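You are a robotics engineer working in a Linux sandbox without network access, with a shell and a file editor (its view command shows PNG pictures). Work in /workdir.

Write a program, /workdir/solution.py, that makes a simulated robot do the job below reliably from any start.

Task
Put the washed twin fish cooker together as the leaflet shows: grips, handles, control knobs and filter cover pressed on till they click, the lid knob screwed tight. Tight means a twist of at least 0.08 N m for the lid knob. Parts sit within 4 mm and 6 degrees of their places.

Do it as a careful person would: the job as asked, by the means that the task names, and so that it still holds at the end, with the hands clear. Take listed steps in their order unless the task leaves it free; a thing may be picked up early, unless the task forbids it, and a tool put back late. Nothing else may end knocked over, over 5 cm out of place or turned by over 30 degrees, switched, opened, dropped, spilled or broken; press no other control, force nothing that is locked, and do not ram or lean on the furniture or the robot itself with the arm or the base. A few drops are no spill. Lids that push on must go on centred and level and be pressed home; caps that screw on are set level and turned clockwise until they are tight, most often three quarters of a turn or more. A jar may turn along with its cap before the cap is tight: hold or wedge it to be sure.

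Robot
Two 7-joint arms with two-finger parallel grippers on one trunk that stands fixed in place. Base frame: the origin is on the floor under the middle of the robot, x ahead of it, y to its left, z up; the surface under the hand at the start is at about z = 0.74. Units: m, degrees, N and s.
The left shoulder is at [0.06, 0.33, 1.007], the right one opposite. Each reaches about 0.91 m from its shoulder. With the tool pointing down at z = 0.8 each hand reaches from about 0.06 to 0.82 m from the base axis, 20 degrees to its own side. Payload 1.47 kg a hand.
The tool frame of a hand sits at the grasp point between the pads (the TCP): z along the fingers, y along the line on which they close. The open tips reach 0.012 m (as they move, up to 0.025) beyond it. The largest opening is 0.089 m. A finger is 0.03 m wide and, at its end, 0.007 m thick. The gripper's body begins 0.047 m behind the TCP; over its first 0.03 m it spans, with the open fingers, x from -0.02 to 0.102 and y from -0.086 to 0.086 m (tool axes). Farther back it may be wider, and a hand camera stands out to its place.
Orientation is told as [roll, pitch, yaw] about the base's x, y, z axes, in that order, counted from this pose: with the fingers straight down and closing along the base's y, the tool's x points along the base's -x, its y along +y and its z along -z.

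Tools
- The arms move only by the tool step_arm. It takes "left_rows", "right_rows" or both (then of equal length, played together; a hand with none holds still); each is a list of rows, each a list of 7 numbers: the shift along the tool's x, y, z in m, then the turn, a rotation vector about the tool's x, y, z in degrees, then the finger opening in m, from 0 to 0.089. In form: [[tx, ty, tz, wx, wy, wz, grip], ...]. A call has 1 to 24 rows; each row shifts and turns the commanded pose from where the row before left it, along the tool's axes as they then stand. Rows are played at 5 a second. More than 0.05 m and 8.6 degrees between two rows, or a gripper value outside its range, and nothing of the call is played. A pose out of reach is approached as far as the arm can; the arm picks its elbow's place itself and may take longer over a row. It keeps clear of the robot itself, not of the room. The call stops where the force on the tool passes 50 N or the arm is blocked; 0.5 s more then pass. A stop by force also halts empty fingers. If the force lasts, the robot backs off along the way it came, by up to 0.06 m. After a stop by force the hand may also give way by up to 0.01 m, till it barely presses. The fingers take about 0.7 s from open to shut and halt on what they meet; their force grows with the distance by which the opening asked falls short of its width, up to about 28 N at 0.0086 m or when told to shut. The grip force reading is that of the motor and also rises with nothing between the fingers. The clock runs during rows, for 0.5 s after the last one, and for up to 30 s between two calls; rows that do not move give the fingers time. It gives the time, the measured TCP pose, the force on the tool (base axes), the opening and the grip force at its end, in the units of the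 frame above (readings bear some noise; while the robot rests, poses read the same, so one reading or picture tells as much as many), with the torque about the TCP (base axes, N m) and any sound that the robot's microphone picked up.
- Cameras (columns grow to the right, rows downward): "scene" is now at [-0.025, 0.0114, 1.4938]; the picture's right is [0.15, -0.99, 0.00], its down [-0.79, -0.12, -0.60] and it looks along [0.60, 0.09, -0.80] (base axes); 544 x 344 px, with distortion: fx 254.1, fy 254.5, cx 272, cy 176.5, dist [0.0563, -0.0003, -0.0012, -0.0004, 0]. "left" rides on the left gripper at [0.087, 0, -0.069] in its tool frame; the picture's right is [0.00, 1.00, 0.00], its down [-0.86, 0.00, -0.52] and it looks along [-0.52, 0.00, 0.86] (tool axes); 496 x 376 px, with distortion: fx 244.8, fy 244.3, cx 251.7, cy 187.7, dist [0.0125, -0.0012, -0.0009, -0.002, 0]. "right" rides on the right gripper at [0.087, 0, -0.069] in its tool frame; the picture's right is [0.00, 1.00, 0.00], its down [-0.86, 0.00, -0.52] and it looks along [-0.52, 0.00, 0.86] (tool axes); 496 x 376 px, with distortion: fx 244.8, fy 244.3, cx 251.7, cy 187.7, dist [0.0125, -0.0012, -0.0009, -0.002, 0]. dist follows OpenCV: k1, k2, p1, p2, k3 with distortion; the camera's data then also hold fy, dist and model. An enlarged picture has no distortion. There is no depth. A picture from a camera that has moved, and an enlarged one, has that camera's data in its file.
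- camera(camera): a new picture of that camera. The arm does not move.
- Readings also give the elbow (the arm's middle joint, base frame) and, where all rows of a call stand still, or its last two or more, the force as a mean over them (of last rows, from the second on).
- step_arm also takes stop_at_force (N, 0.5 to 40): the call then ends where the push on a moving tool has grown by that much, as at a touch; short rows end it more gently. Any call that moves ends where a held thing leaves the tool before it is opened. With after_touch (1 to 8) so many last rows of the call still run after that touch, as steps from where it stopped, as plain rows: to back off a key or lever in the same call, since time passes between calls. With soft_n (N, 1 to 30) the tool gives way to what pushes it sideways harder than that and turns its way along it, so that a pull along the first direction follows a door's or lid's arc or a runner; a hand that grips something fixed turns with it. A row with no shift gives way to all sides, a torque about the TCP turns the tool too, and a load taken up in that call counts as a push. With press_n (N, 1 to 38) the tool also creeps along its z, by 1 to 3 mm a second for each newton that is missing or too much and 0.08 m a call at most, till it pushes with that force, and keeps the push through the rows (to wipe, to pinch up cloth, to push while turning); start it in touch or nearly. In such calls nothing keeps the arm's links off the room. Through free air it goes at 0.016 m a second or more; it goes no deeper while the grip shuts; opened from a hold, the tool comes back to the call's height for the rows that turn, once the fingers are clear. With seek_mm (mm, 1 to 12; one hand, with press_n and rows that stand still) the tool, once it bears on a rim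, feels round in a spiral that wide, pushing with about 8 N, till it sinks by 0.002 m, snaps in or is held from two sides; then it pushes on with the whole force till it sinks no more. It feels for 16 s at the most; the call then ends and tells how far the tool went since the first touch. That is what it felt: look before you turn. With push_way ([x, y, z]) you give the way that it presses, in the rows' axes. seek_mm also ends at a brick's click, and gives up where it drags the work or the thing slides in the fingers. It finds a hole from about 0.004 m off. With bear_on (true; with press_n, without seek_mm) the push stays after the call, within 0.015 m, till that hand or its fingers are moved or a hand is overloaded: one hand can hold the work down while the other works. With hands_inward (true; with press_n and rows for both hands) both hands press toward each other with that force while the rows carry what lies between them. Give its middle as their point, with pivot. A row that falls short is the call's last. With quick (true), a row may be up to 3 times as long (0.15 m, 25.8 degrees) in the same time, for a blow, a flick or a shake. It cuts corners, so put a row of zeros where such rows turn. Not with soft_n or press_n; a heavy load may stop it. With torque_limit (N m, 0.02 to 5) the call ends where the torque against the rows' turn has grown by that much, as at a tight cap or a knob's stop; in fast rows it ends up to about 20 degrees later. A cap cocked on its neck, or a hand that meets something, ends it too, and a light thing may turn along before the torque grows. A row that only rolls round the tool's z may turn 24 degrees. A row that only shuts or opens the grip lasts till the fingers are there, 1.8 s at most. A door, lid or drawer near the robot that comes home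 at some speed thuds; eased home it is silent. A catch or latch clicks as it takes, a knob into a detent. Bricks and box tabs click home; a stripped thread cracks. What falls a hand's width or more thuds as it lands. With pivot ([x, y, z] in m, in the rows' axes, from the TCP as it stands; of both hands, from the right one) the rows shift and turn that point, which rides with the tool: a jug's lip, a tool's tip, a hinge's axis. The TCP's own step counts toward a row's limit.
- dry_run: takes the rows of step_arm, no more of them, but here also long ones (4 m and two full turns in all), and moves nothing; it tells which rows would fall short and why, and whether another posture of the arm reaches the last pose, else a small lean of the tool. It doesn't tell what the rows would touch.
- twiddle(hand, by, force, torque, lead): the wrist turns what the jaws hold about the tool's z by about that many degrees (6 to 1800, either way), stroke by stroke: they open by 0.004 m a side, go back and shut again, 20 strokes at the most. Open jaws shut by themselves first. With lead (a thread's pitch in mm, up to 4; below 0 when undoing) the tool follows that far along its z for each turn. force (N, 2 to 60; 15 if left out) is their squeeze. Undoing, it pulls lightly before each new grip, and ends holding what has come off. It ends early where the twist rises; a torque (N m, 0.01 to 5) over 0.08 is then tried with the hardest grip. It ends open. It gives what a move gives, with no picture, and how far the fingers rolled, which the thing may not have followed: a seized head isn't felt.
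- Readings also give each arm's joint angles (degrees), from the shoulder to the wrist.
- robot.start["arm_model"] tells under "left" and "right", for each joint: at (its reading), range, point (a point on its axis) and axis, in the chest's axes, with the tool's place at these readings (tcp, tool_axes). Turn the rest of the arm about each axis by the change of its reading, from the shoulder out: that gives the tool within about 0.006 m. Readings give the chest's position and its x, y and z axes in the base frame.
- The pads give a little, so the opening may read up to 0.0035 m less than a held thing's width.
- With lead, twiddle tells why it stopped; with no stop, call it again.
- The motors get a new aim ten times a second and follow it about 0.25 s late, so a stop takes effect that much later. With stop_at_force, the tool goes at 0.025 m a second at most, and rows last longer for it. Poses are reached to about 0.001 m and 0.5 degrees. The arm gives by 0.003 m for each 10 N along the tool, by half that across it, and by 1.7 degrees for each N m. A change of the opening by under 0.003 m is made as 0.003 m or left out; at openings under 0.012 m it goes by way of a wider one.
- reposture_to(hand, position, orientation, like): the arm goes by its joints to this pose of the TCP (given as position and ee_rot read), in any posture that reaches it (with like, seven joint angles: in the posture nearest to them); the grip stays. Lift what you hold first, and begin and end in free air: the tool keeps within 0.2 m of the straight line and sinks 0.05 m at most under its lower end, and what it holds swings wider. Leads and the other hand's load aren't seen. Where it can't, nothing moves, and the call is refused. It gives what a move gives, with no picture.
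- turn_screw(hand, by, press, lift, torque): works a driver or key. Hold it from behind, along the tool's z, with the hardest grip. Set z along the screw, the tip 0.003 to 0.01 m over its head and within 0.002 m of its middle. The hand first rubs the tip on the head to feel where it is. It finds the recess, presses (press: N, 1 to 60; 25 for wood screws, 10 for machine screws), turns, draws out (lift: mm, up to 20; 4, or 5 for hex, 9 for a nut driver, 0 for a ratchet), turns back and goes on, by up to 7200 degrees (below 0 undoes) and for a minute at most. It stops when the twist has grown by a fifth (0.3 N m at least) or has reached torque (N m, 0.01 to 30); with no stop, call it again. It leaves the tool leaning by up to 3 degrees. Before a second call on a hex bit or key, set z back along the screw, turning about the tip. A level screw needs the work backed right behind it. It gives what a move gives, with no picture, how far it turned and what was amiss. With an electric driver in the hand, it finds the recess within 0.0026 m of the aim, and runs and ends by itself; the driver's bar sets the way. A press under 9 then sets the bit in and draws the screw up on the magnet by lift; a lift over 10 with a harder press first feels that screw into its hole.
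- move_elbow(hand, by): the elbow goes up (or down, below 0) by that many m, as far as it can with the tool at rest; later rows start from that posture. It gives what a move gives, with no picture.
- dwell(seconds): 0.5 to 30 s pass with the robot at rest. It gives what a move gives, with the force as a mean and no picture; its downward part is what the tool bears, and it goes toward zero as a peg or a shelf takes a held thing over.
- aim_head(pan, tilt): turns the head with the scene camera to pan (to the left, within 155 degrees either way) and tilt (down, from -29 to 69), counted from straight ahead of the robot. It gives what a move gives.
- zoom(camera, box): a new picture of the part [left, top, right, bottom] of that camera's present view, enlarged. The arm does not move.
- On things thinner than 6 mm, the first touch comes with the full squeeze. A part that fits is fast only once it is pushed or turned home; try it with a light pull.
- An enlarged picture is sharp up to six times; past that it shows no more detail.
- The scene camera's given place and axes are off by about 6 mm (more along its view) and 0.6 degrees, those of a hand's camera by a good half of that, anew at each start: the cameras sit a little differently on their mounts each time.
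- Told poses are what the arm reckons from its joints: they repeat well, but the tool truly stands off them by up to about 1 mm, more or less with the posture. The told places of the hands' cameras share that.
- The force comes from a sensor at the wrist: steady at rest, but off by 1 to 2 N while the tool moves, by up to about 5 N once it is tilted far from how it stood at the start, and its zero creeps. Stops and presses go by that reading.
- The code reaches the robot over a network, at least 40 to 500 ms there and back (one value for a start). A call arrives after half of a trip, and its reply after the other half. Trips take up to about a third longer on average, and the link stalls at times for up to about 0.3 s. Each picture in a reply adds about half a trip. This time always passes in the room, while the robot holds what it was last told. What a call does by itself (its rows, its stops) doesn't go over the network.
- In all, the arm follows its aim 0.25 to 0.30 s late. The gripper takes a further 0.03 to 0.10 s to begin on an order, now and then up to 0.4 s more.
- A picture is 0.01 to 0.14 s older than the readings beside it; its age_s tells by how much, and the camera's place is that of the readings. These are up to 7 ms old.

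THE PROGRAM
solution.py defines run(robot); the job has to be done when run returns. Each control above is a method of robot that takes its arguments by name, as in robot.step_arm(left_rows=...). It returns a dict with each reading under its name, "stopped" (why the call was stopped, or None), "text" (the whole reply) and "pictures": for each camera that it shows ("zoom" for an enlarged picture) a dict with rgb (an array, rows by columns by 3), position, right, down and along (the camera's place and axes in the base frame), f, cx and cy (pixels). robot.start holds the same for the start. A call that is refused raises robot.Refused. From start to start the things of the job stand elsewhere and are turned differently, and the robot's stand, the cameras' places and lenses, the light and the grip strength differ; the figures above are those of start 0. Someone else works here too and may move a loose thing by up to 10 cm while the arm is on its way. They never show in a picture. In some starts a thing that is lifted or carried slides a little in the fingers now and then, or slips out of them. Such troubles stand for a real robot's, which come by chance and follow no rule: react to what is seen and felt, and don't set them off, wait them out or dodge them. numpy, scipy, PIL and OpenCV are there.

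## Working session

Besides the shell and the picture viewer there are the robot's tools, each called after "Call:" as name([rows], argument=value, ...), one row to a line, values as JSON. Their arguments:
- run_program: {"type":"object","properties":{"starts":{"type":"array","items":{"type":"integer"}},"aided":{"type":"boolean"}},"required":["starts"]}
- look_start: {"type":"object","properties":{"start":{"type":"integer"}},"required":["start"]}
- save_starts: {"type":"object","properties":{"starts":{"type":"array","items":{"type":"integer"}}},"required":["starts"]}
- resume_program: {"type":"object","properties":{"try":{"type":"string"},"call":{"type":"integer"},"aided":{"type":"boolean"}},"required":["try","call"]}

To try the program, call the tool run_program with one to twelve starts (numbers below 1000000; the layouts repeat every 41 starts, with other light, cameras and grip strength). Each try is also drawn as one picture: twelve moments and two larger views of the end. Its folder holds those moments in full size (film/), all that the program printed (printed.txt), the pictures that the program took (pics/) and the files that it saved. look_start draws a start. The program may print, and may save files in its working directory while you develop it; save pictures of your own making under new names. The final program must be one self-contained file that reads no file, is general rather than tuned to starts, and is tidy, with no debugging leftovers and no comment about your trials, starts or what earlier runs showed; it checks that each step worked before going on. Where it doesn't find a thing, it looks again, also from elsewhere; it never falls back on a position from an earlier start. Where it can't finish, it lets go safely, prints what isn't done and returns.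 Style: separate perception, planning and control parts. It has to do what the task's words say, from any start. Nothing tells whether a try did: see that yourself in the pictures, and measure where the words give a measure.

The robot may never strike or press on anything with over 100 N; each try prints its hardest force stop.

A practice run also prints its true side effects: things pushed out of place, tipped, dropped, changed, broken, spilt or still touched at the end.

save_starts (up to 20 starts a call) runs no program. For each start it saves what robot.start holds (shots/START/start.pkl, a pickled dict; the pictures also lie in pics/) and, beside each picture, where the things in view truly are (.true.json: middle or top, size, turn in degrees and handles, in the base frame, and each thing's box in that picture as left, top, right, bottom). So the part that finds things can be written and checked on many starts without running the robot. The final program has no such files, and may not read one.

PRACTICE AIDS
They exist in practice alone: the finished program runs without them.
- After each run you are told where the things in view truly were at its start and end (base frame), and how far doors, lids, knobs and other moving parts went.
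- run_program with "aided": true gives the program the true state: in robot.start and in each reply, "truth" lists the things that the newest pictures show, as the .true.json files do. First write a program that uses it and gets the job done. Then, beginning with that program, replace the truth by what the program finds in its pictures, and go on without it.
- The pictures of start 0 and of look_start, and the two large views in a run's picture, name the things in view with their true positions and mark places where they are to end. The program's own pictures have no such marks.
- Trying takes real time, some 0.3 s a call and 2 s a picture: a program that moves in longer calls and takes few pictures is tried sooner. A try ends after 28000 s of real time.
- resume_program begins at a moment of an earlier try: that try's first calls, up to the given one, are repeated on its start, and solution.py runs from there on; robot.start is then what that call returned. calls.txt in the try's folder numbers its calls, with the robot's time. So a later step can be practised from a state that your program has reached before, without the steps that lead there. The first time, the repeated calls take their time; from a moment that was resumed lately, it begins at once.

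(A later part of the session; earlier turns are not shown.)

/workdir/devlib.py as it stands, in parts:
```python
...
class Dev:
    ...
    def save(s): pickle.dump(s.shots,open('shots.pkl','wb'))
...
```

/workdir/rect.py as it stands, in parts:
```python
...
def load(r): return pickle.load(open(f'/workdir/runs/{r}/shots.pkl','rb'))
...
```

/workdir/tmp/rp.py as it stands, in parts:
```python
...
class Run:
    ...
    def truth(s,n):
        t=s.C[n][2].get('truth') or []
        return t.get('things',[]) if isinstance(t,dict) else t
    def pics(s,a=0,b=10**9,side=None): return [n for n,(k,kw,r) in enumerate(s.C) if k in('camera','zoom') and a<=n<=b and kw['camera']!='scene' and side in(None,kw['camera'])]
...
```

```bash
cd /workdir && cat src/a_geometry.py | grep -n "^def \|^class \|    def " ; grep -n "class Space" -A45 src/b_shape.py src/a_geometry.py | cut -d- -f3- | head -70; cat devhooks.py; cat tmp/rp.py; ls runs | tail -25
```

```text
27:def pose(position=(0, 0, 0), rotation=np.eye(3)):
33:def turn(axis, degrees):
38:def flat(x, y, z, yaw=0.0):
43:def inverse(p):
47:def apply(p, points):
51:def shifted(p, shift):
56:def raised(p, height):
60:def nudged(p, step):
65:def difference(a, b):
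70:def unit(v):
74:def dot(a, b):
78:def heading(v):
82:def yaw_of(p):
86:def tilt_of(p):
90:def wrapped(degrees, period=360):
94:def stood(p, axis):
100:def gap(a, b):
106:def alike(a, b, distance, angle):
110:def about(point, rotation):
115:def between(a, b, shift=0.015, angle=5.0):
122:class Space:
125:    def __init__(self, bodies):
131:    def clearance(self, poses, boxes, enough):
150:    def distance(self, points):
src/a_geometry.py:122:class Space:
    """Obstacles, given as (boxes, pose). A box is its lowest and its highest corner."""

    def __init__(self, bodies):
        self.centres = np.vstack([apply(place, boxes.mean(1)) for boxes, place in bodies])
        self.halves = np.vstack([(boxes[:, 1] - boxes[:, 0]) / 2 for boxes, _ in bodies])
        self.axes = np.vstack([np.tile(place[:3, :3], (len(boxes), 1, 1)) for boxes, place in bodies])
        self.extents = (np.abs(self.axes) @ self.halves[..., None])[..., 0]

    def clearance(self, poses, boxes, enough):
        """For each pose the least gap between the boxes and the obstacles, counted up to enough."""
        poses = np.reshape(poses, (-1, 4, 4))
        turned, halves = poses[:, :3, :3].transpose(0, 2, 1), (boxes[:, 1] - boxes[:, 0]) / 2
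        centres, extents = boxes.mean(1) @ turned + poses[:, None, :3, 3], halves @ np.abs(turned) + enough
        near = np.flatnonzero(((self.centres + self.extents > (centres - extents).min((0, 1)))
                               & (self.centres - self.extents < (centres + extents).max((0, 1)))).all(1))
        apart = np.abs(centres[:, :, None] - self.centres[near]) - extents[:, :, None] - self.extents[near]
        which, box, other = np.nonzero((apart < 0).all(-1))
        mine, theirs, other = turned[which], self.axes[near[other]].transpose(0, 2, 1), near[other]
        ways = np.concatenate([mine, theirs, np.cross(mine[:, :, None], theirs[:, None]).reshape(-1, 9, 3)], 1)
        gaps = (np.abs(ways @ (centres[which, box] - self.centres[other])[..., None])
                - np.abs(ways @ mine.transpose(0, 2, 1)) @ halves[box, :, None]
                - np.abs(ways @ self.axes[other]) @ self.halves[other, :, None])[..., 0]
        lengths = np.linalg.norm(ways, axis=2)
        result = np.full(len(poses), enough)
        np.minimum.at(result, which, np.where(lengths > 1e-3, gaps / np.maximum(lengths, 1e-3), -1).max(1))
        return result

    def distance(self, points):
        """How far points are from the nearest obstacle."""
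        local = np.einsum("...bi,bij->...bj", points[..., None, :] - self.centres, self.axes)
        outside = np.abs(local) - self.halves
        return (np.linalg.norm(np.maximum(outside, 0), axis=-1) + np.minimum(outside.max(-1), 0)).min(-1)
import sys,time,pickle,traceback; sys.path.insert(0,'/workdir')
import dev
KINDS={k.name:k for k in PARTS+[TABLE,WIDE_MAT,NARROW_MAT,LEAFLET,WALL,UNSEEN,STAND]}
TN={'housing':'fish cooker housing','pot':'enamel oil pot','heater':'heater unit','guard':'element guard','basket':'small fry basket','lid':'fish cooker lid','red knob':'red heat knob','white knob':'white timer knob','handle':'basket handle'}
class D: rec=None; crew=None; fitter=None; log=None; looks=None; truth=[]; t0=time.time()
def T(*a):
    D.log.write(f"{D.rec._n-1:4d} {D.crew.link.readings.get('clock',0) if D.crew else 0:5.0f} "+' '.join(str(x) for x in a)+'\n'); D.log.flush()
def mmv(v,d=1): return '('+' '.join(f'{x/MM:.{d}f}' for x in v)+')'
def ps(p): return f"{mmv(p[:3,3],0)}y{yaw_of(p):.0f}t{tilt_of(p):.0f}"
def dv(a,b,frame=None):
    d=difference(a,b); R=np.eye(3) if frame is None else frame[:3,:3].T
    return mmv(R@d[:3])+'['+' '.join(f'{x:.1f}' for x in np.degrees(R@d[3:]))+']'
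def terr(th):
    c=[t for t in D.truth if t['name']==TN.get(th.kind.name,th.kind.name)]
    if not c: return ''
    b=th.boxes; m=apply(th.pose,(b[:,0].min(0)+b[:,1].max(0))/2)
    t=min(c,key=lambda t:np.linalg.norm(m-t['centre']))
    return f"ERR{mmv(m-t['centre'],0)}y{wrapped(yaw_of(th.pose)-t['yaw'],max(th.kind.period,1)):.0f}t{tilt_of(th.pose):.0f}/{t['tilt']}"
def snap():
    c=D.crew; al=c.scene.parts+c.scene.fixtures
    return dict(things=[(t.kind.name,t.pose,al.index(t.base) if isinstance(t.base,Thing) else None,t.seat) for t in al],n=len(c.scene.parts),
        mounts=[h.camera.pose for h in (c.left,c.right)],told=D.told,open=[h.opening for h in (c.left,c.right)],mounted=[al.index(t) for t in D.fitter.mounted] if D.fitter else [])
def keep(tag,views): pickle.dump((tag,D.rec._n-1,[(getattr(v,'n',0),getattr(v,'side','scene'),getattr(v,'width',0)) for v in views],snap()),D.looks); D.looks.flush()
def hook(cls,name):
    def deco(f):
        old=getattr(cls,name); setattr(cls,name,lambda self,*a,**k:f(old,self,*a,**k))
    return deco
@hook(Link,'picture')
def _(old,self,*a):
    p=old(self,*a); t=D.rec.last.get('truth') or []; D.truth=t.get('things',[]) if isinstance(t,dict) else t; return p
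@hook(Link,'call')
def _(old,self,tool,**k):
    if len(D.setbacks)>int(OPTS.get('cap',9)) or time.time()-D.t0>int(OPTS.get('secs',3000)): raise KeyError('dev cap')
    r=old(self,tool,**k)
    ex=[l[:150] for l in r['text'].split('\n') if not l.startswith(('left_','right_','chest','head','clock','stops so','left joints','right joints'))]
    h=D.crew.right if 'right_rows' in k or k.get('hand')=='right' else D.crew.left
    o={a:b for a,b in k.items() if a in('press_n','seek_mm','by')}
    if ex or o: T('   >',tool,o or '',mmv(h.pose[:3,3]),'F',h.read('wrist_force').tolist(),'w',round(h.width/MM,1),ex)
    return r
@hook(Hand,'look')
def _(old,self,*a):
    v=old(self,*a); v.n=D.rec._n-1; v.side=self.side; v.width=self.width; return v
@hook(Scene,'measure')
def _(old,self,thing,views,*a):
    b=thing.pose; s=old(self,thing,views,*a); T('  measure',thing.kind.name,f'{s:.2f}',ps(thing.pose),dv(thing.pose,b),terr(thing)); keep('measure '+thing.kind.name,views); return s
@hook(Scene,'sight')
def _(old,self,kind,*a,**k):
    t=time.time(); r=old(self,kind,*a,**k); T('  sight',kind.name,f'{r[1]:.2f}',r[0] and ps(r[0].pose),f'{time.time()-t:.1f}s'); return r
@hook(Scene,'gauge')
def _(old,self,t,views):
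    b=t.pose; s=old(self,t,views); par=t.base if isinstance(t.base,Thing) else self.all(HOUSING)[0]
    T('  gauge',f"{t.kind.name} {s:.2f} {dv(t.pose,b)}{terr(t)}",*(['seat',dv(t.pose,par.pose@t.seat,par.pose)] if t.seat is not None else [])); keep('gauge '+t.kind.name,views); return s
@hook(Scene,'gauge_load')
def _(old,self,hand,views):
    t=hand.load; b=t.pose; r=old(self,hand,views); T('  load',f'{r:.2f}',dv(t.pose,b,hand.pose),terr(t)); keep('load '+t.kind.name,views); return r
@hook(Planner,'transfer')
def _(old,self,thing,*a):
    t=time.time(); p=old(self,thing,*a); u=thing.pose@p.grasp.hold
    T(' plan',p.hand.side,'FINAL' if p.final else 'pass' if p.taken_by else 'stage','hold',ps(p.grasp.hold),'tilt',round(180-tilt_of(u)),f'open {p.opening/MM:.0f}/{p.grasp.width/MM:.0f}','to',ps(p.place),f'{time.time()-t:.1f}s'); return p
@hook(Fitter,'lower')
def _(old,self,hand,thing,step,base,*a):
    r=old(self,hand,thing,step,base,*a); T('  landed',r,dv(thing.pose,base.pose@thing.seat,base.pose)); return r
@hook(Hand,'hold')
def _(old,self,thing):
    old(self,thing)
    if thing: T('  gripped',f'{self.width/MM:.1f}',self.read('finger_force'),self.read('wrist_force').tolist())
@hook(Lookout,'calibrate')
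def _(old,self,views):
    old(self,views)
    for h,t in zip(self.crew.planner.hands,D.told): T(' mount',h.side,dv(h.camera.pose,t))
@hook(Fitter,'mount')
def _(old,self,step):
    k=len(self.mounted); D.fitter=self
    if k>=int(OPTS.get('upto',99)): raise KeyError('dev stop')
    T('STEP',k,step.part.name,f'real {time.time()-D.t0:.0f}s'); pickle.dump(snap(),open(f'state_{k}.pkl','wb')); old(self,step)
def _init(self,*a):
    Exception.__init__(self,*a); T('SETBACK',str(a[0])[:200]); D.setbacks.append(f'{len(D.fitter.mounted) if D.fitter else -1}:{str(a[0])[:50]}')
Setback.__init__=_init
@hook(Crew,'__init__')
def _(old,self,robot):
    if 'resume' in OPTS:
        now=robot.start; robot.start=dev.calls(OPTS.get('origin',OPTS['resume']))[0][2]
    old(self,robot); D.crew=self; D.told=[h.camera.pose for h in (self.left,self.right)]
    if 'resume' in OPTS:
        s=pickle.load(open(dev.folder(OPTS['resume'])+f"/state_{OPTS['step']}.pkl",'rb')); D.state=s
        self.link.readings=now if 'left_position' in now else robot.dwell(seconds=0.5)
        al=[Thing(KINDS[n],p) for n,p,b,st in s['things']]
        for t,(n,p,b,st) in zip(al,s['things']): t.seat=st; t.attach(None if b is None else al[b])
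        self.scene.parts,self.scene.fixtures=al[:s['n']],al[s['n']:]; D.mounted=[al[i] for i in s['mounted']]
        for h,m,o in zip((self.left,self.right),s['mounts'],s['open']): h.camera.pose=m; h.opening=o
if 'resume' in OPTS:
    Lookout.survey=lambda self:None
    @hook(Fitter,'__init__')
    def _(old,self,*a): old(self,*a); self.mounted=D.mounted
    @hook(Fitter,'mount')
    def _(old,self,step):
        if [s is step for s in STEPS].index(True)>=int(OPTS['step']): old(self,step)
_run=run
def run(robot):
    D.rec=dev.Recorder(robot); D.log=open('trace.txt','w'); D.looks=open('looks.pkl','wb'); D.setbacks=[]; D.t0=time.time(); D.crew=D.fitter=None
    try: _run(D.rec)
    except Exception: T(traceback.format_exc()); print(traceback.format_exc()[-100:])
    T('END',f'real {time.time()-D.t0:.0f}s'); print(f'real {time.time()-D.t0:.0f}s',D.setbacks[:8])
    pickle.dump(snap(),open('state_end.pkl','wb'))
"""replay helpers: views of a run by call number, snapshots, overlays"""
import sys,time,json,glob,pickle; sys.path.insert(0,'/workdir'); sys.path.insert(0,'/workdir/tmp')
import dev
exec(dev.source('h'))
KINDS={k.name:k for k in PARTS+[TABLE,WIDE_MAT,NARROW_MAT,LEAFLET,WALL,UNSEEN,STAND]}
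TN={'housing':'fish cooker housing','pot':'enamel oil pot','heater':'heater unit','guard':'element guard','basket':'small fry basket','lid':'fish cooker lid','red knob':'red heat knob','white knob':'white timer knob','handle':'basket handle'}
def tool_of(st,h): return pose(st[h+'_position'],Rotation.from_euler('xyz',st[h+'_ee_rot'],degrees=True).as_matrix())@DOWN
def mmv(v,d=1): return '('+' '.join(f'{x/MM:.{d}f}' for x in v)+')'
def ps(p,d=0): return f"{mmv(p[:3,3],d)}y{yaw_of(p):.{d}f}t{tilt_of(p):.{d}f}"
def dv(a,b,frame=None):
    d=difference(a,b); R=np.eye(3) if frame is None else frame[:3,:3].T
    return mmv(R@d[:3])+'['+' '.join(f'{x:.1f}' for x in np.degrees(R@d[3:]))+']'
def start_truth(n):
    out=[]
    for f in sorted(glob.glob(f'/workdir/shots/{n%41}/pics/*.true.json')): out+=json.load(open(f))['things']
    return out
def terr(th,truth,num=False):
    c=[t for t in truth if t['name']==TN.get(th.kind.name,th.kind.name)]
    if not c: return None if num else ''
    b=th.boxes; m=apply(th.pose,(b[:,0].min(0)+b[:,1].max(0))/2)
    t=min(c,key=lambda t:np.linalg.norm(m-t['centre']))
    if num: return np.r_[(m-t['centre'])/MM,wrapped(yaw_of(th.pose)-t['yaw'],max(th.kind.period,1)),tilt_of(th.pose)-t['tilt']]
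    return f"ERR{mmv(m-t['centre'],1)}y{wrapped(yaw_of(th.pose)-t['yaw'],max(th.kind.period,1)):.1f}t{tilt_of(th.pose):.0f}/{t['tilt']}"
class Run:
    def __init__(s,run,origin=None):
        s.dir=dev.folder(run); s.C=dev.calls(run,False); s.start=int(s.dir.split('start')[-1].split('_')[0])
        st=(dev.calls(origin,False) if origin else s.C)[0][2]; P={k:s.dec(p) for k,p in st['pictures'].items()}
        s.cams={h:Camera(P[h],tool_of(st,h)) for h in('left','right')}; s.first=P; s.looks=[]
        for c in s.cams.values(): c.told=c.pose
        try:
            with open(s.dir+'/looks.pkl','rb') as f:
                while True: s.looks.append(pickle.load(f))
        except (EOFError,FileNotFoundError): pass
    def dec(s,p): return {**p,'rgb':cv2.imdecode(p['png'],1)}
    def readings(s,n):
        while 'left_position' not in s.C[n][2]: n-=1
        return s.C[n][2]
    def truth(s,n):
        t=s.C[n][2].get('truth') or []
        return t.get('things',[]) if isinstance(t,dict) else t
    def pics(s,a=0,b=10**9,side=None): return [n for n,(k,kw,r) in enumerate(s.C) if k in('camera','zoom') and a<=n<=b and kw['camera']!='scene' and side in(None,kw['camera'])]
    def view(s,n):
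        k,kw,r=s.C[n]; h=kw['camera']; p=s.dec(list(r['pictures'].values())[0])
        if h=='scene': return View(p,Camera(p,np.eye(4)),np.eye(4))
        cam=s.cams[h]; T=tool_of(s.readings(n),h); w=s.readings(n)[h+'_gripper_width']
        v=View(p,cam,T,[(gripper_boxes(w)[:9],T)]); v.n=n; v.side=h; v.width=w; return v
    def state(s,k): return pickle.load(open(f'{s.dir}/state_{k}.pkl','rb'))
    def scene(s,sn,mounts=True):
        al=[Thing(KINDS[n],p) for n,p,b,st in sn['things']]
        for t,(n,p,b,st) in zip(al,sn['things']): t.seat=st; t.attach(None if b is None else al[b])
        sc=Scene(); sc.parts,sc.fixtures=al[:sn['n']],al[sn['n']:]
        if mounts:
            for h,m in zip(('left','right'),sn['mounts']): s.cams[h].pose=m
        return sc
    def look(s,n): return [l for l in s.looks if l[1]<=n][-1]
def overlay(view,things,scale=1,gamma=0.7,reach=1.0,only=None,dot=5):
    im=((view.rgb[...,::-1]/255.)**gamma*255).astype('u1')
    if scale!=1: im=cv2.resize(im,None,fx=scale,fy=scale,interpolation=cv2.INTER_CUBIC)
    im=np.ascontiguousarray(im)
    for t in only or things:
        e=Edges(t,view,things)
        if len(e.local)<1: continue
        pts,g,o,tr=e.measure(reach*MM)
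        for p,k in zip(view.project(pts)[0],tr):
            q=(p+0.5)*scale-0.5; cv2.circle(im,(int(q[0]*8),int(q[1]*8)),dot,(0,255,0) if k>0.3 else (0,0,255),-1,cv2.LINE_AA,3)
    return im
def tile(ims,cols,name='tmp/m.png'):
    h=max(i.shape[0] for i in ims); w=max(i.shape[1] for i in ims); rows=-(-len(ims)//cols); out=np.zeros((rows*h,cols*w,3),'u1')
    for k,i in enumerate(ims): out[k//cols*h:k//cols*h+i.shape[0],k%cols*w:k%cols*w+i.shape[1]]=i
    cv2.imwrite('/workdir/'+name,out)
def crop(view,things,thing,px=220,size=None,only=None,plain=False):
    p,d=view.project(thing.middle); r=max(12,(size or np.ptp(thing.corners,axis=0).max()*0.9)*view.f/d); k=px/(2*r)
    v=overlay(view,things,k,only=only or [thing],dot=6) if not plain else cv2.resize(((view.rgb[...,::-1]/255.)**0.7*255).astype('u1'),None,fx=k,fy=k,interpolation=cv2.INTER_CUBIC)
    v=cv2.copyMakeBorder(v,px,px,px,px,0); c=((p+0.5)*k+px).astype(int).clip(px//2,np.array(v.shape[1::-1])-px//2-1)
    return v[c[1]-px//2:c[1]+px//2,c[0]-px//2:c[0]+px//2].copy()
def survey_views(R):
    end=[int(l.split()[0]) for l in open(R.dir+'/trace.txt') if 'mount left' in l][0]
    return [R.view(n) for n in R.pics(0,end)]
def first_state(R): return R.state(0 if glob.glob(R.dir+'/state_0.pkl') else 'end')
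class FakeLink:
    def __init__(s,R): s.readings={**R.C[0][2],'pictures':R.first}
def crew_at(R,n,sn=None):
    """hands, scene and planner as they were after call n"""
    L=FakeLink(R); H=[Hand(L,'left',(0,15,-15),(0.41,0.29,0.15),20),Hand(L,'right',*RIGHT)]
    L.readings=R.readings(n); sn=sn or R.look(n)[3]; S=R.scene(sn)
    for h,m in zip(H,sn['mounts']): h.camera.pose=m
    return H,S,Planner(S,H)
RIGHT=((20,35,5),(0.44,0.09,0.55),90)
024_start4
025_start4
026_start4
027_start1
027_start4
028_start10
028_start11
028_start12
028_start13
028_start14
028_start15
028_start16
028_start17
028_start18
028_start19
029_start41
029_start42
029_start43
029_start44
029_start45
029_start46
029_start47
029_start48
029_start49
029_start50
```

```bash
cd /workdir && cat tmp/tr.py tmp/cl.py; for s in 41 42 43 44 45 46 47 48 49 50; do echo "== $s"; grep -h "SETBACK\|^.*END" runs/029_start$s/trace.txt | cut -c1-170; done
```

```text
"""tr.py RUN a b [pattern]: compact trace"""
import sys,re; sys.path.insert(0,'/workdir'); import dev
a,b=int(sys.argv[2]),int(sys.argv[3]); pat=sys.argv[4] if len(sys.argv)>4 else ''
for l in open(dev.folder(sys.argv[1])+'/trace.txt'):
    m=re.match(r'\s*(\d+)\s+(\d+) (.*)',l)
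    if not m: print(l.rstrip()[:160]); continue
    n=int(m[1]); t=m[3]
    if not a<=n<=b or not re.search(pat,t) or (not pat and ('sight' in t or "'press_n': 1}" in t and 'heard' not in t)): continue
    t=re.sub(r'stopped in row \d+ \(\w+ hand\): ','',t); t=re.sub(r'the force on the tool changed.*?("|$)','TOUCH',t).replace('the left tool went since the first touch','went').replace('step_arm','')
    t=re.sub(r'-0\.0\b','0',t); t=re.sub(r'(?<![\d.])0\.0\b','0',t); t=re.sub(r'-0(?![.\d])','0',t); t=re.sub(r'(?<!\d)0\.(\d)',r'.\1',t); t=re.sub(r' +',' ',t)
    print(n,t[:170])
"""python cl.py RUN a b : calls"""
from rp import *
R=Run(sys.argv[1])
for n in range(int(sys.argv[2]),int(sys.argv[3])+1):
    k,kw,r=R.C[n]
    if 'left_position' not in r or k in('camera','zoom'): print(n,k); continue
    h='right' if 'right_rows' in kw or kw.get('hand')=='right' else 'left'; rows=kw.get(h+'_rows',[])
    ex=[l[:90] for l in r['text'].split('\n') if not l.startswith(('left_','right_','chest','head','clock','stops so','left joints','right joints'))]
    print(n,k[:4],h[0],len(rows),{a[:5]:b for a,b in kw.items() if a in('press_n','seek_mm','by','stop_at_force')} or '',f"g{rows[-1][6]*1000:.0f}" if rows else '',mmv(np.array(r[h+'_position'])),r[h+'_ee_rot'],r[h+'_wrist_force'],'w',round(r[h+'_gripper_width']*1000,1),r[h+'_finger_force'],*ex)
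== 41
 624   979 SETBACK the fingers missed the grease filter
 651  1019 SETBACK the fingers missed the grease filter
 675  1058 SETBACK the fingers missed the grease filter
 696  1090 SETBACK the fingers missed the grease filter
 720  1136 SETBACK the fingers missed the grease filter
 743  1174 SETBACK the fingers missed the grease filter
 752  1188 END real 1609s
== 42
 679  1212 SETBACK the fingers missed the charcoal filter
 902  1687 END real 2184s
== 43
 803  1531 SETBACK the fingers missed the charcoal filter
 829  1577 SETBACK the left hand was stopped in row 1 (left hand): the force on the tool passed its limit at 50 N (the readings are from after the stop); the commanded po
 830  1578 SETBACK the left hand was stopped in row 3 (left hand): the held thing left the tool; the commanded pose is now the measured one
 853  1620 SETBACK the fingers missed the charcoal filter
 879  1668 SETBACK the fingers missed the charcoal filter
1058  2106 END real 2464s
== 44
  88   184 SETBACK the left hand was stopped in row 8 (left hand): the held thing left the tool; the commanded pose is now the measured one
 118   231 SETBACK the housing isn't where it was
 419   768 SETBACK the left hand was stopped in row 5 (left hand): the held thing left the tool; the commanded pose is now the measured one
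 717  1267 SETBACK the left hand was stopped in row 1 (left hand): the held thing left the tool; the commanded pose is now the measured one
 771  1357 SETBACK the right hand was stopped in row 13 (right hand): the held thing left the tool; the commanded pose is now the measured one
 780  1372 SETBACK the right hand has no safe route
 782  1372 SETBACK the right hand has no safe route
 824  1434 SETBACK the right hand was stopped in row 11 (right hand): the held thing left the tool; the commanded pose is now the measured one
 825  1435 SETBACK the right hand has no safe route
 831  1445 SETBACK the right hand has no safe route
 831  1445 SETBACK the right hand has no safe route
 831  1445 SETBACK the right hand has no safe route
 833  1445 SETBACK the right hand has no safe route
 833  1445 SETBACK the right hand has no safe route
 833  1445 SETBACK the right hand has no safe route
 835  1445 SETBACK the right hand has no safe route
 835  1445 SETBACK the right hand has no safe route
 835  1445 SETBACK the right hand has no safe route
 837  1445 SETBACK the right hand has no safe route
 837  1445 SETBACK the right hand has no safe route
 837  1445 END real 1884s
== 45
 563   901 SETBACK the fingers missed the grease filter
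 642  1016 SETBACK the fingers missed the charcoal filter
 667  1056 SETBACK the fingers missed the charcoal filter
 875  1485 END real 2039s
== 46
 157   313 SETBACK the pot met something on its way in
 323   624 SETBACK the right hand was stopped in row 8 (right hand): the arm was blocked (forearm on something outside); the commanded pose is now the measured one
 337   652 SETBACK the right hand was stopped in row 8 (right hand): the arm was blocked (forearm on something outside); the commanded pose is now the measured one
 353   681 SETBACK the right hand was stopped in row 8 (right hand): the arm was blocked (forearm on something outside); the commanded pose is now the measured one
 368   708 SETBACK the right hand was stopped in row 8 (right hand): the arm was blocked (forearm on something outside); the commanded pose is now the measured one
 381   733 SETBACK the right hand was stopped in row 8 (right hand): the arm was blocked (forearm on something outside); the commanded pose is now the measured one
 395   761 SETBACK the right hand was stopped in row 8 (right hand): the arm was blocked (forearm on something outside); the commanded pose is now the measured one
 403   776 END real 1181s
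== 47
 327   578 SETBACK no hand can take the basket where it lies
 336   595 SETBACK no hand can take the basket where it lies
 348   618 SETBACK no hand can take the basket where it lies
 358   638 SETBACK no hand can take the basket where it lies
 368   660 SETBACK no hand can take the basket where it lies
 378   681 SETBACK no hand can take the basket where it lies
 381   692 END real 1149s
== 48
 676  1110 SETBACK the left hand was stopped in row 5 (left hand): the held thing left the tool; the commanded pose is now the measured one
 741  1209 SETBACK the right hand has no safe route
 855  1492 END real 2060s
== 49
 181   328 SETBACK the left hand was stopped in row 6 (left hand): the held thing left the tool; the commanded pose is now the measured one
 294   509 SETBACK the right hand was stopped in row 5 (right hand): the arm was blocked (forearm on something outside); the commanded pose is now the measured one
 585   959 SETBACK the fingers missed the charcoal filter
 634  1035 SETBACK the fingers missed the charcoal filter
 805  1399 END real 1903s
== 50
 301   598 SETBACK the right hand was stopped in row 7 (right hand): the arm was blocked (forearm on something outside); the commanded pose is now the measured one
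 424   807 SETBACK the basket can't be found
 427   818 SETBACK the right hand has no safe route
 429   818 SETBACK the right hand has no safe route
 456   853 SETBACK the basket can't be found
 498   928 SETBACK the basket can't be found
 524   984 SETBACK the left hand was stopped in row 1 (left hand): the held thing left the tool; the commanded pose is now the measured one
 532  1001 SETBACK the right hand has no safe route
 534  1001 SETBACK the right hand has no safe route
 572  1064 SETBACK the fingers missed the basket
 580  1082 SETBACK the right hand was stopped (right hand): the arm was blocked (forearm on something outside); the commanded pose is now the measured one
 600  1120 SETBACK the left hand was stopped in row 2 (left hand): the force on the tool passed its limit at 60 N (the readings are from after the stop); the commanded po
 610  1140 SETBACK the right hand was stopped (right hand): the arm was blocked (forearm on something outside); the commanded pose is now the measured one
 612  1140 END real 1554s
```

```bash
cd /workdir && python tmp/tr.py 029_start44 70 140; echo; python tmp/tr.py 029_start44 405 440; echo;  python tmp/tr.py 029_start44 700 730; echo; python tmp/tr.py 029_start44 755 790
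```

```text
74  gauge housing .62 (.2 .3 0)[0 0 -.1]ERR(0 1 0)y0t0/0
75  gauge drip cup .77 (.3 -.2 0)[0 0 0]ERR(0 1 -1)y0t0/0 seat (-.2 -.3 0)[0 0 0]
75 STEP 1 side grip real 309s
75  plan left stage hold (6 -9 37)y-90t157 tilt 23 open 51/29 to (325 300 740)y90t0 1.8s
79  measure side grip .72 (261 396 740)y116t0 (.1 -.7 -.5)[-.1 0 .2] ERR(0 -1 0)y1t0/0
86  gripped 25.6 27.8 [.4, -.4, 2.9]
88  > (334.5 306.3 827.6) F [-.2, .1, -.6] w 0 ['the held thing left the tool; the commanded pose is now the measured one']
88 SETBACK the left hand was the held thing left the tool; the commanded pose is now the measured one
95  gauge housing .60 (-.3 .3 0)[0 0 .1]ERR(-1 1 0)y0t0/0
99  measure side grip .70 (336 296 740)y81t0 (11.4 -4.5 -49.6)[0 -.1 -9.1] ERR(0 1 0)y0t0/0
99  plan left FINAL hold (0 0 18)y0t180 tilt 0 open 89/84 to (609 93 830)y91t0 .3s
105  measure side grip .93 (336 296 740)y81t0 (-.4 .4 0)[0 0 0] ERR(0 1 0)y0t0/0
112  gripped 84.0 28.0 [0, -.1, -.4]
115  load .75 (0 0 0)[0 0 0] ERR(1 1 0)y0t0/0
115  gauge housing .42 (0 -.3 0)[0 0 -.2]ERR(-1 1 0)y-1t0/0
118  load .65 (0 0 0)[0 0 0] ERR(0 1 0)y0t0/0
118  gauge housing .14 (.1 3.5 0)[0 0 -2.3]ERR(0 6 1)y-3t0/0
118 SETBACK the housing isn't where it was
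122  load .79 (0 0 0)[0 0 0] ERR(0 1 0)y0t0/0
125  > (336.6 297.0 758.0) F [-.1, .1, .1] w 84.0 ["TOUCH]
135  gauge housing .58 (-.4 -3.7 0)[0 0 2.3]ERR(-1 1 0)y-1t0/0
139  measure side grip .67 (337 296 740)y81t0 (1.1 0 0)[0 0 .1] ERR(1 0 0)y0t0/0
139  plan left FINAL hold (0 0 18)y180t180 tilt 0 open 89/84 to (608 93 830)y90t0 .2s

411  measure guard .80 (300 201 740)y90t0 (-.6 .6 0)[0 -.1 -.4] ERR(0 1 0)y0t0/0
418  gripped 4.1 25.6 [.2, -.3, -.4]
419  > (300.0 200.9 892.4) F [-.2, -.3, -.4] w 0 ['the held thing left the tool; the commanded pose is now the measured one']
419 SETBACK the left hand was the held thing left the tool; the commanded pose is now the measured one
425  gauge housing .60 (-.2 -.1 0)[0 0 .1]ERR(-1 1 0)y0t0/0
429  measure guard .84 (300 201 740)y89t0 (0 -.1 -95.6)[0 .1 -.1] ERR(1 1 0)y0t0/0
429  plan left FINAL hold (0 -1 58)y-90t175 tilt 5 open 26/4 to (591 234 786)y91t0 .3s
433  measure guard .80 (299 201 740)y89t0 (-.4 -.4 .2)[0 -.1 0] ERR(0 1 0)y0t0/0
436  gripped 4.1 26.5 [-.3, -.7, -.2]
439  load .63 (0 0 0)[0 0 0] ERR(0 0 0)y0t0/0

700  > (500.0 -50.6 776.7) F [.9, -.1, -.5] w 41.2 ["TOUCH]
703  plan left FINAL hold (0 0 31)y180t180 tilt 0 open 63/41 to (565 233 887)y91t0 .1s
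710  measure charcoal filter .91 (501 -49 748)y90t0 (.5 .6 0)[0 0 .1] ERR(0 0 0)y0t0/0
715  gripped 40.7 28.4 [-.4, -.3, -.1]
717  > (501.0 -48.3 945.8) F [-.4, -.5, -.1] w 29.5 ['heard: thud', 'the held thing left the tool; the commanded pose is now the measured one']
717 SETBACK the left hand was the held thing left the tool; the commanded pose is now the measured one
724  gauge housing .66 (.1 .1 0)[0 0 0]ERR(-1 1 0)y0t0/0
724  gauge lid .72 (0 .1 0)[0 0 .1]ERR(1 1 -1)y0t0/0 seat (.1 .5 0)[0 0 .6]
729  measure charcoal filter .00 (502 -48 915)y84t1 (1.2 .3 .2)[-.5 -.4 -5.8] ERR(64 7 167)y24t1/180
729  measure charcoal filter .90 (438 -55 748)y60t0 (-.2 -.1 -.8)[1.9 .7 -.2] ERR(0 0 0)y0t0/180
729  plan left FINAL hold (0 0 31)y180t180 tilt 0 open 63/41 to (565 233 887)y91t0 .1s

758  gauge housing .64 (-.2 .2 0)[0 0 0]ERR(-1 1 1)y0t0/0
759  gauge lid .63 (.4 .3 0)[0 0 .2]ERR(1 1 0)y0t0/0 seat (.1 .2 0)[0 0 .6]
759  gauge charcoal filter .43 (1.0 .1 0)[0 0 -.1]ERR(1 1 0)y0t0/180 seat (.1 -1.0 0)[0 0 -.1]
759 STEP 15 lid knob real 1752s
759  plan right pass hold (0 -8 -14)y-90t20 tilt 20 open 40/18 to (480 0 1077)y-180t95 .6s
765  measure lid knob .75 (698 -446 768)y3t180 (-.2 1.3 -.2)[0 0 -.4] 
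770  gripped 17.2 27.8 [.1, -.8, -.5]
771  > (697.4 -437.7 1052.8) F [.4, -.9, -1.4] w 0 ['heard: thud', 'the held thing left the tool; the commanded pose is now the measured one']
771 SETBACK the right hand was the held thing left the tool; the commanded pose is now the measured one
778  gauge housing .66 (0 -.4 0)[0 0 0]ERR(-1 1 1)y0t0/0
778  gauge lid .65 (-.1 -.2 0)[0 0 0]ERR(1 0 -1)y0t0/0 seat (0 .3 0)[0 0 .5]
780 SETBACK the right hand has no safe route
782  measure lid knob .00 (702 -445 776)y3t180 (4.0 .2 -261.9)[-.1 0 0] 
782 SETBACK the right hand has no safe route
```

```bash
cd /workdir && python tmp/tr.py 029_start48 665 690; echo; python tmp/tr.py 029_start49 170 200; echo; cd tmp; python cl.py 029_start44 82 90; python cl.py 029_start44 414 420; python cl.py 029_start49 176 182;  python cl.py 029_start48 671 677
```

```text
667  measure charcoal filter .91 (475 -76 748)y0t0 (.1 -.9 0)[0 0 .2] ERR(1 -1 0)y0t0/0
674  gripped 40.7 27.9 [-.3, .2, 2.7]
676  > (504.8 -12.9 945.7) F [.2, .2, .5] w 0 ['heard: thud', 'the held thing left the tool; the commanded pose is now the measured one']
676 SETBACK the left hand was the held thing left the tool; the commanded pose is now the measured one
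682  gauge housing .64 (.1 .2 0)[0 0 .1]ERR(2 -1 1)y0t0/0
682  gauge lid .76 (0 0 0)[0 0 .1]ERR(1 0 -1)y0t0/0 seat (.2 .4 0)[0 0 -.1]
687  measure charcoal filter .08 (503 -15 748)y-12t0 (-1.6 -2.1 -166.7)[.1 .1 5.2] ERR(-6 -41 0)y-1t0/180
687  measure charcoal filter .90 (510 25 748)y169t0 (0 .1 -.9)[2.2 -.8 0] ERR(1 -1 0)y0t0/180
687  plan left FINAL hold (0 0 31)y180t180 tilt 0 open 63/41 to (534 262 887)y-90t0 .2s

173  measure heater .62 (483 502 748)y-91t0 (-.2 .5 .4)[.1 0 -.1] ERR(-1 0 0)y0t0/0
180  gripped 47.9 28.2 [0, .5, -.1]
181  > (570.3 501.1 979.8) F [-.3, .1, -.6] w 0 ['the held thing left the tool; the commanded pose is now the measured one']
181 SETBACK the left hand was the held thing left the tool; the commanded pose is now the measured one
186  gauge housing .75 (0 -.2 0)[0 0 0]ERR(2 -1 1)y0t0/0
189  measure heater .55 (481 500 748)y-90t0 (-2.2 -2.8 -109.8)[-.2 .1 .5] ERR(0 1 0)y0t0/0
189  plan left FINAL hold (0 88 122)y180t180 tilt 0 open 70/48 to (580 195 772)y-93t0 .2s
194  measure heater .62 (481 500 748)y-90t0 (.2 -.2 0)[.1 -.1 .3] ERR(0 0 0)y0t0/0

82 step l 2  g51 (275.7 420.2 818.9) [12.4, -20.5, -154.2] [0.0, -0.1, -0.3] w 50.8 0.0
83 step l 8 {'stop_': 6} g51 (266.1 405.4 776.2) [12.0, -20.1, -154.6] [-0.1, 0.1, -0.3] w 50.8 0.1
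84 step l 2 {'stop_': 6} g51 (267.7 405.7 777.7) [12.0, -20.0, -154.6] [-0.4, -0.1, -0.4] w 50.8 0.1
85 step l 2 {'stop_': 6} g51 (266.3 405.2 776.5) [12.1, -19.5, -154.1] [-0.1, -0.1, -0.3] w 50.8 0.0
86 step l 1  g0 (266.7 406.2 777.9) [12.1, -19.4, -154.2] [0.4, -0.4, 2.9] w 25.6 27.8
87 step l 6  g0 (265.9 405.6 826.6) [12.1, -19.5, -154.1] [-0.3, -0.1, -1.0] w 24.8 27.5
88 step l 8  g0 (334.5 306.3 827.6) [12.0, -19.5, -179.9] [-0.2, 0.1, -0.6] w 0.0 22.7 stopped in row 8 (left hand): the held thing left the tool; the commanded pose is now the 
89 step l 1  g12 (334.5 306.4 827.6) [12.1, -19.5, -179.8] [-0.3, -0.1, -0.5] w 12.0 0.0
90 step l 7 {'stop_': 10} g12 (344.4 312.5 855.7) [12.1, -19.5, -179.8] [-0.1, -0.3, -0.4] w 12.0 0.0
414 step l 2  g26 (304.9 200.8 842.6) [-0.2, -4.9, 179.9] [-0.2, -0.5, -0.5] w 26.0 0.1
415 step l 8 {'stop_': 6} g26 (300.6 200.3 798.2) [-0.2, -4.9, 179.9] [-0.4, -0.3, -0.2] w 26.0 0.0
416 step l 2 {'stop_': 6} g26 (300.5 200.4 798.3) [0.3, -4.8, 179.3] [-0.3, -0.2, -0.1] w 26.0 0.1
417 step l 2 {'stop_': 6} g26 (300.2 200.1 796.8) [-0.1, -5.4, 179.4] [-0.5, -0.1, -0.1] w 26.0 0.0
418 step l 1  g0 (300.1 200.1 796.9) [-0.1, -5.4, 179.4] [0.2, -0.3, -0.4] w 4.1 25.6
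419 step l 11  g0 (300.0 200.9 892.4) [-0.1, -5.3, 179.4] [-0.2, -0.3, -0.4] w 0.0 22.0 stopped in row 5 (left hand): the held thing left the tool; the commanded pose is now the 
420 step l 1  g12 (300.1 200.7 892.2) [-0.1, -5.4, 179.4] [-0.2, -0.3, -0.5] w 12.0 0.1
176 step l 2  g70 (569.9 501.5 915.2) [-0.3, 0.4, -90.5] [-0.4, 0.4, -0.3] w 70.0 0.0
177 step l 8 {'stop_': 6} g70 (571.3 499.2 869.8) [0.2, -0.1, -90.5] [-0.3, -0.1, 0.0] w 70.0 0.1
178 step l 2 {'stop_': 6} g70 (571.0 501.3 871.2) [0.2, -0.1, -90.5] [-0.3, 0.3, -0.2] w 70.0 0.1
179 step l 2 {'stop_': 6} g70 (570.8 500.2 870.0) [0.1, 0.4, -90.5] [-0.6, 0.2, -0.3] w 70.0 0.0
180 step l 1  g0 (570.8 500.1 870.1) [0.2, 0.4, -90.5] [0.0, 0.5, -0.1] w 47.9 28.2
181 step l 9  g0 (570.3 501.1 979.8) [0.2, 0.5, -90.4] [-0.3, 0.1, -0.6] w 0.0 22.5 stopped in row 6 (left hand): the held thing left the tool; the commanded pose is now the 
182 step l 1  g12 (570.3 501.1 980.1) [0.3, 0.5, -90.4] [-0.4, 0.0, -0.1] w 11.9 0.1
671 step l 8 {'stop_': 6} g63 (475.5 -75.2 778.4) [-0.2, -0.1, -179.9] [0.1, 0.2, 0.5] w 62.7 0.0
672 step l 2 {'stop_': 6} g63 (474.5 -75.8 778.7) [-0.4, 0.3, -179.4] [0.1, 0.2, 0.5] w 62.7 0.0
673 step l 2 {'stop_': 6} g63 (474.5 -75.7 778.7) [0.3, 0.0, -179.9] [0.0, 0.1, 0.4] w 62.7 0.1
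674 step l 1  g0 (474.8 -76.3 779.4) [0.2, 0.0, -179.9] [-0.3, 0.2, 2.7] w 40.7 27.9
675 step l 10  g0 (474.9 -75.9 945.6) [0.3, 0.0, -179.9] [0.0, 0.2, 0.2] w 40.7 28.5
676 step l 19  g0 (504.8 -12.9 945.7) [0.3, 0.1, 163.1] [0.2, 0.2, 0.5] w 0.0 20.9 heard: thud stopped in row 5 (left hand): the held thing left the tool; the commanded pose is now the 
677 step l 1  g12 (504.6 -13.0 946.1) [0.3, 0.1, 163.2] [0.0, 0.0, 0.4] w 12.2 0.0
```

```bash
cd /workdir && ls runs/029_start48 runs/029_start48/film; head -c 1500 runs/029_start48/printed.txt; python - <<'E'
import sys; sys.path.insert(0,'tmp')
from rp import *
R=Run('029_start48')
n=R.pics()[-1]
for t in R.truth(n): print({k:v for k,v in t.items() if k!='box'})
print(R.C[n][2]['truth'].keys() if isinstance(R.C[n][2]['truth'],dict) else '')
E
```

```text
runs/029_start48:
calls.pkl
calls.txt
film
film.png
looks.pkl
pics
printed.txt
solution.py
state_0.pkl
state_1.pkl
state_10.pkl
state_11.pkl
state_12.pkl
state_13.pkl
state_14.pkl
state_15.pkl
state_16.pkl
state_2.pkl
state_3.pkl
state_4.pkl
state_5.pkl
state_6.pkl
state_7.pkl
state_8.pkl
state_9.pkl
state_end.pkl
trace.txt

runs/029_start48/film:
00_0s.png
01_66s.png
02_116s.png
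03_167s.png
04_235s.png
05_332s.png
06_517s.png
07_709s.png
08_937s.png
09_1096s.png
10_1322s.png
11_1492s.png
real 2060s ['14:the left hand was stopped in row 5 (left hand): th', '15:the right hand has no safe route']
{'name': 'fish cooker housing', 'centre': [0.537, 0.257, 0.802], 'size': [0.313, 0.258, 0.125], 'yaw': -90.0, 'tilt': 0, 'foot_top_z': [0.74, 0.865]}
{'name': 'enamel oil pot', 'centre': [0.511, 0.265, 0.818], 'size': [0.246, 0.206, 0.1], 'yaw': 89.0, 'tilt': 0, 'foot_top_z': [0.768, 0.868]}
{'name': 'heater unit', 'centre': [0.557, 0.262, 0.841], 'size': [0.174, 0.222, 0.138], 'yaw': -90.0, 'tilt': 0, 'foot_top_z': [0.772, 0.91]}
{'name': 'element guard', 'centre': [0.495, 0.261, 0.816], 'size': [0.2, 0.14, 0.06], 'yaw': -90.0, 'tilt': 0, 'foot_top_z': [0.786, 0.846]}
{'name': 'small fry basket', 'centre': [0.475, 0.316, 0.836], 'size': [0.091, 0.167, 0.094], 'yaw': -90.0, 'tilt': 0, 'foot_top_z': [0.789, 0.883]}
{'name': 'small fry basket', 'centre': [0.475, 0.211, 0.836], 'size': [0.091, 0.167, 0.094], 'yaw': -93.0, 'tilt': 0, 'foot_top_z': [0.789, 0.883]}
{'name': 'drip cup', 'centre': [0.58, 0.121, 0.824], 'size': [0.033, 0.043, 0.04], 'yaw': -90.0, 'tilt': 0, 'foot_top_z': [0.804, 0.844]}
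{'name': 'fish cooker lid', 'centre': [0.511, 0.263, 0.876], 'size': [0.246, 0.206, 0.03], 'yaw': -90.0, 'tilt': 0, 'foot_top_z': [0.861, 0.89]}
{'name': 'grease filter', 'centre': [0.534, 0.263, 0.876], 'size': [0.057, 0.041, 0.009], 'yaw': -90.0, 'tilt': 0, 'foot_top_z': [0.871, 0.88]}
{'name': 'charcoal filter', 'centre': [0.533, 0.262, 0.885], 'size': [0.057, 0.041, 0.009], 'yaw': 90.0, 'tilt': 180, 'foot_top_z': [0.88, 0.889]}
{'name': 'red heat knob', 'centre': [0.644, 0.3, 0.909], 'size': [0.03, 0.03, 0.017], 'yaw': -90.0, 'tilt': 0, 'foot_top_z': [0.9, 0.917]}
{'name': 'white timer knob', 'centre': [0.643, 0.224, 0.909], 'size': [0.03, 0.03, 0.017], 'yaw': -89.0, 'tilt': 0, 'foot_top_z': [0.9, 0.917]}
{'name': 'basket handle', 'centre': [0.361, 0.218, 0.881], 'size': [0.024, 0.12, 0.018], 'yaw': -94.0, 'tilt': 0, 'foot_top_z': [0.872, 0.89]}
{'name': 'side grip', 'centre': [0.491, 0.403, 0.842], 'size': [0.024, 0.084, 0.024], 'yaw': -90.0, 'tilt': 0, 'foot_top_z': [0.83, 0.854]}
{'name': 'basket handle', 'centre': [0.361, 0.316, 0.881], 'size': [0.024, 0.12, 0.018], 'yaw': -90.0, 'tilt': 0, 'foot_top_z': [0.872, 0.89]}
{'name': 'side grip', 'centre': [0.49, 0.123, 0.842], 'size': [0.024, 0.084, 0.024], 'yaw': 90.0, 'tilt': 0, 'foot_top_z': [0.83, 0.854]}
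```

```bash
cd /workdir && python - <<'E'
import sys; sys.path.insert(0,'tmp')
from rp import *
names=set()
for s in (42,43,45,48,49):
    R=Run(f'029_start{s}')
    for n in R.pics():
        names|={t['name'] for t in R.truth(n)}
print(names)
from PIL import Image
print(Image.open('runs/029_start48/film.png').size)
E
```

```text
{'fish cooker leaflet', 'narrow blue board', 'side grip', 'basket handle', 'small fry basket', 'enamel oil pot', 'fish cooker lid', 'fish cooker housing', 'drip cup', 'long cream board', 'charcoal filter', 'red heat knob', 'element guard', 'grease filter', 'filter cover', 'white timer knob', 'lid knob', 'long white board', 'heater unit'}
(1280, 1000)
```

View /workdir/runs/029_start48/film.png

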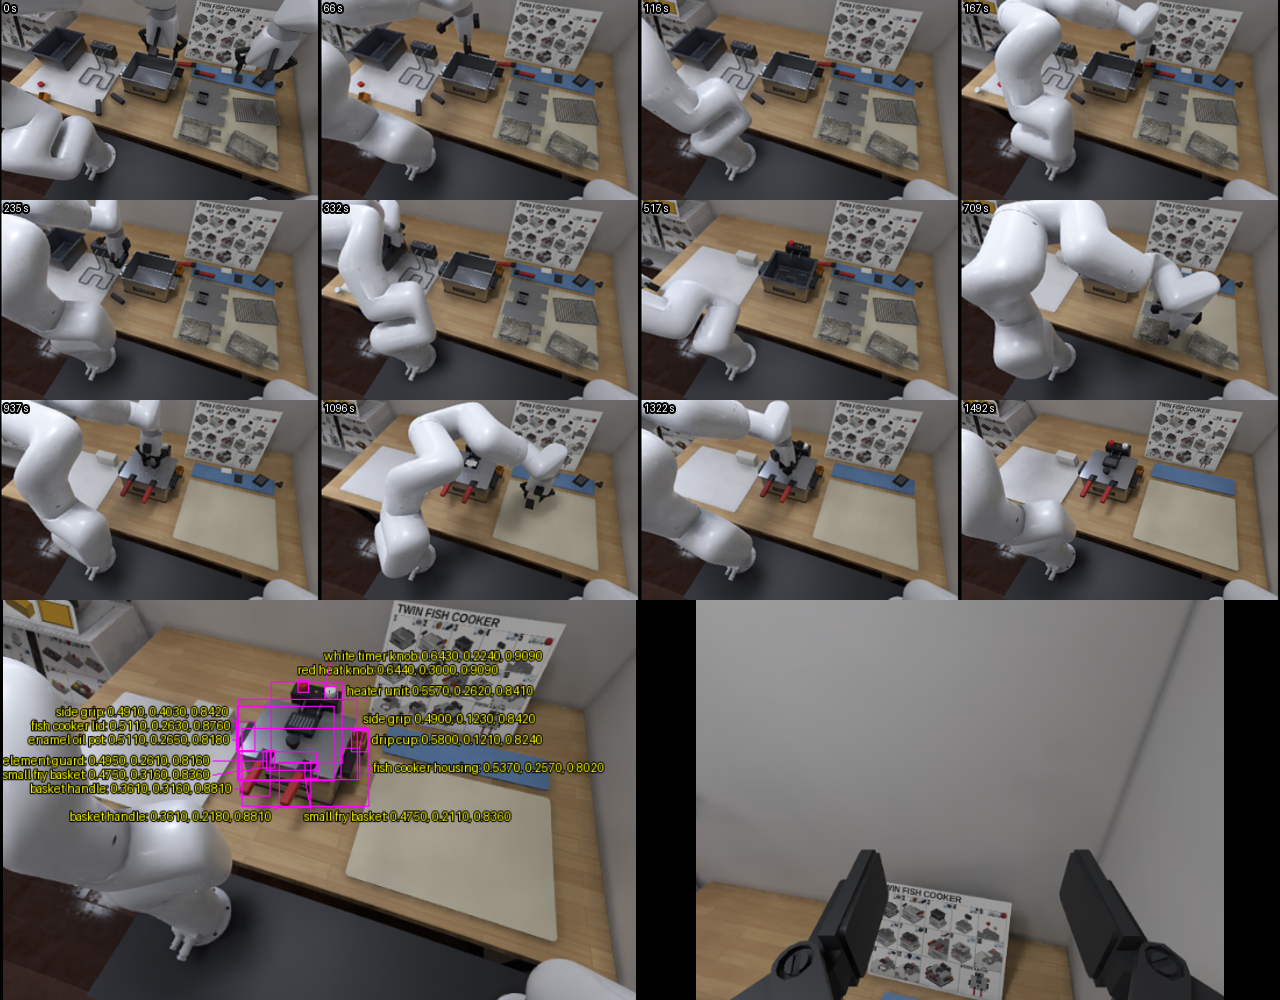

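```bash
cd /workdir && python - <<'E'
from PIL import Image
im=Image.open('start0/pics/000_scene.png'); print(im.size)
im.resize((im.width*2,im.height*2),Image.LANCZOS).save('tmp/m.png')
E
ls start0 start0/pics; cat start0/pics/000_scene.json | head -c 900; ls shots/0/pics; python -c "
import json; d=json.load(open('/workdir/shots/0/pics/000_scene.true.json')); print(d.keys()); print({k:v for k,v in d.items() if k!='things'}); print(d['things'][0]); print(d['things'][3])"
```

```text
(544, 344)
start0:
pics

start0/pics:
000_left.json
000_left.png
000_right.json
000_right.png
000_scene.json
000_scene.png
{"position": [-0.025, 0.0114, 1.4938], "right": [0.1465, -0.9892, 0.0], "down": [-0.7878, -0.1167, -0.6048], "along": [0.5982, 0.0886, -0.7964], "f": 254.1, "cx": 272.0, "cy": 176.5, "fy": 254.5, "dist": [0.0563, -0.0003, -0.0012, -0.0004, 0], "model": "radial", "age_s": 0.025}000_left.json
000_left.png
000_left.true.json
000_right.json
000_right.png
000_right.true.json
000_scene.json
000_scene.png
000_scene.true.json
dict_keys(['time_s', 'things'])
{'time_s': 0.0}
{'name': 'fish cooker housing', 'centre': [0.631, 0.26, 0.802], 'size': [0.313, 0.258, 0.125], 'yaw': -82.0, 'tilt': 0, 'foot_top_z': [0.74, 0.865], 'box': [182, 113, 272, 178]}
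{'name': 'element guard', 'centre': [0.53, -0.365, 0.778], 'size': [0.2, 0.14, 0.06], 'yaw': 173.0, 'tilt': 0, 'foot_top_z': [0.748, 0.808], 'box': [379, 167, 426, 223]}
```

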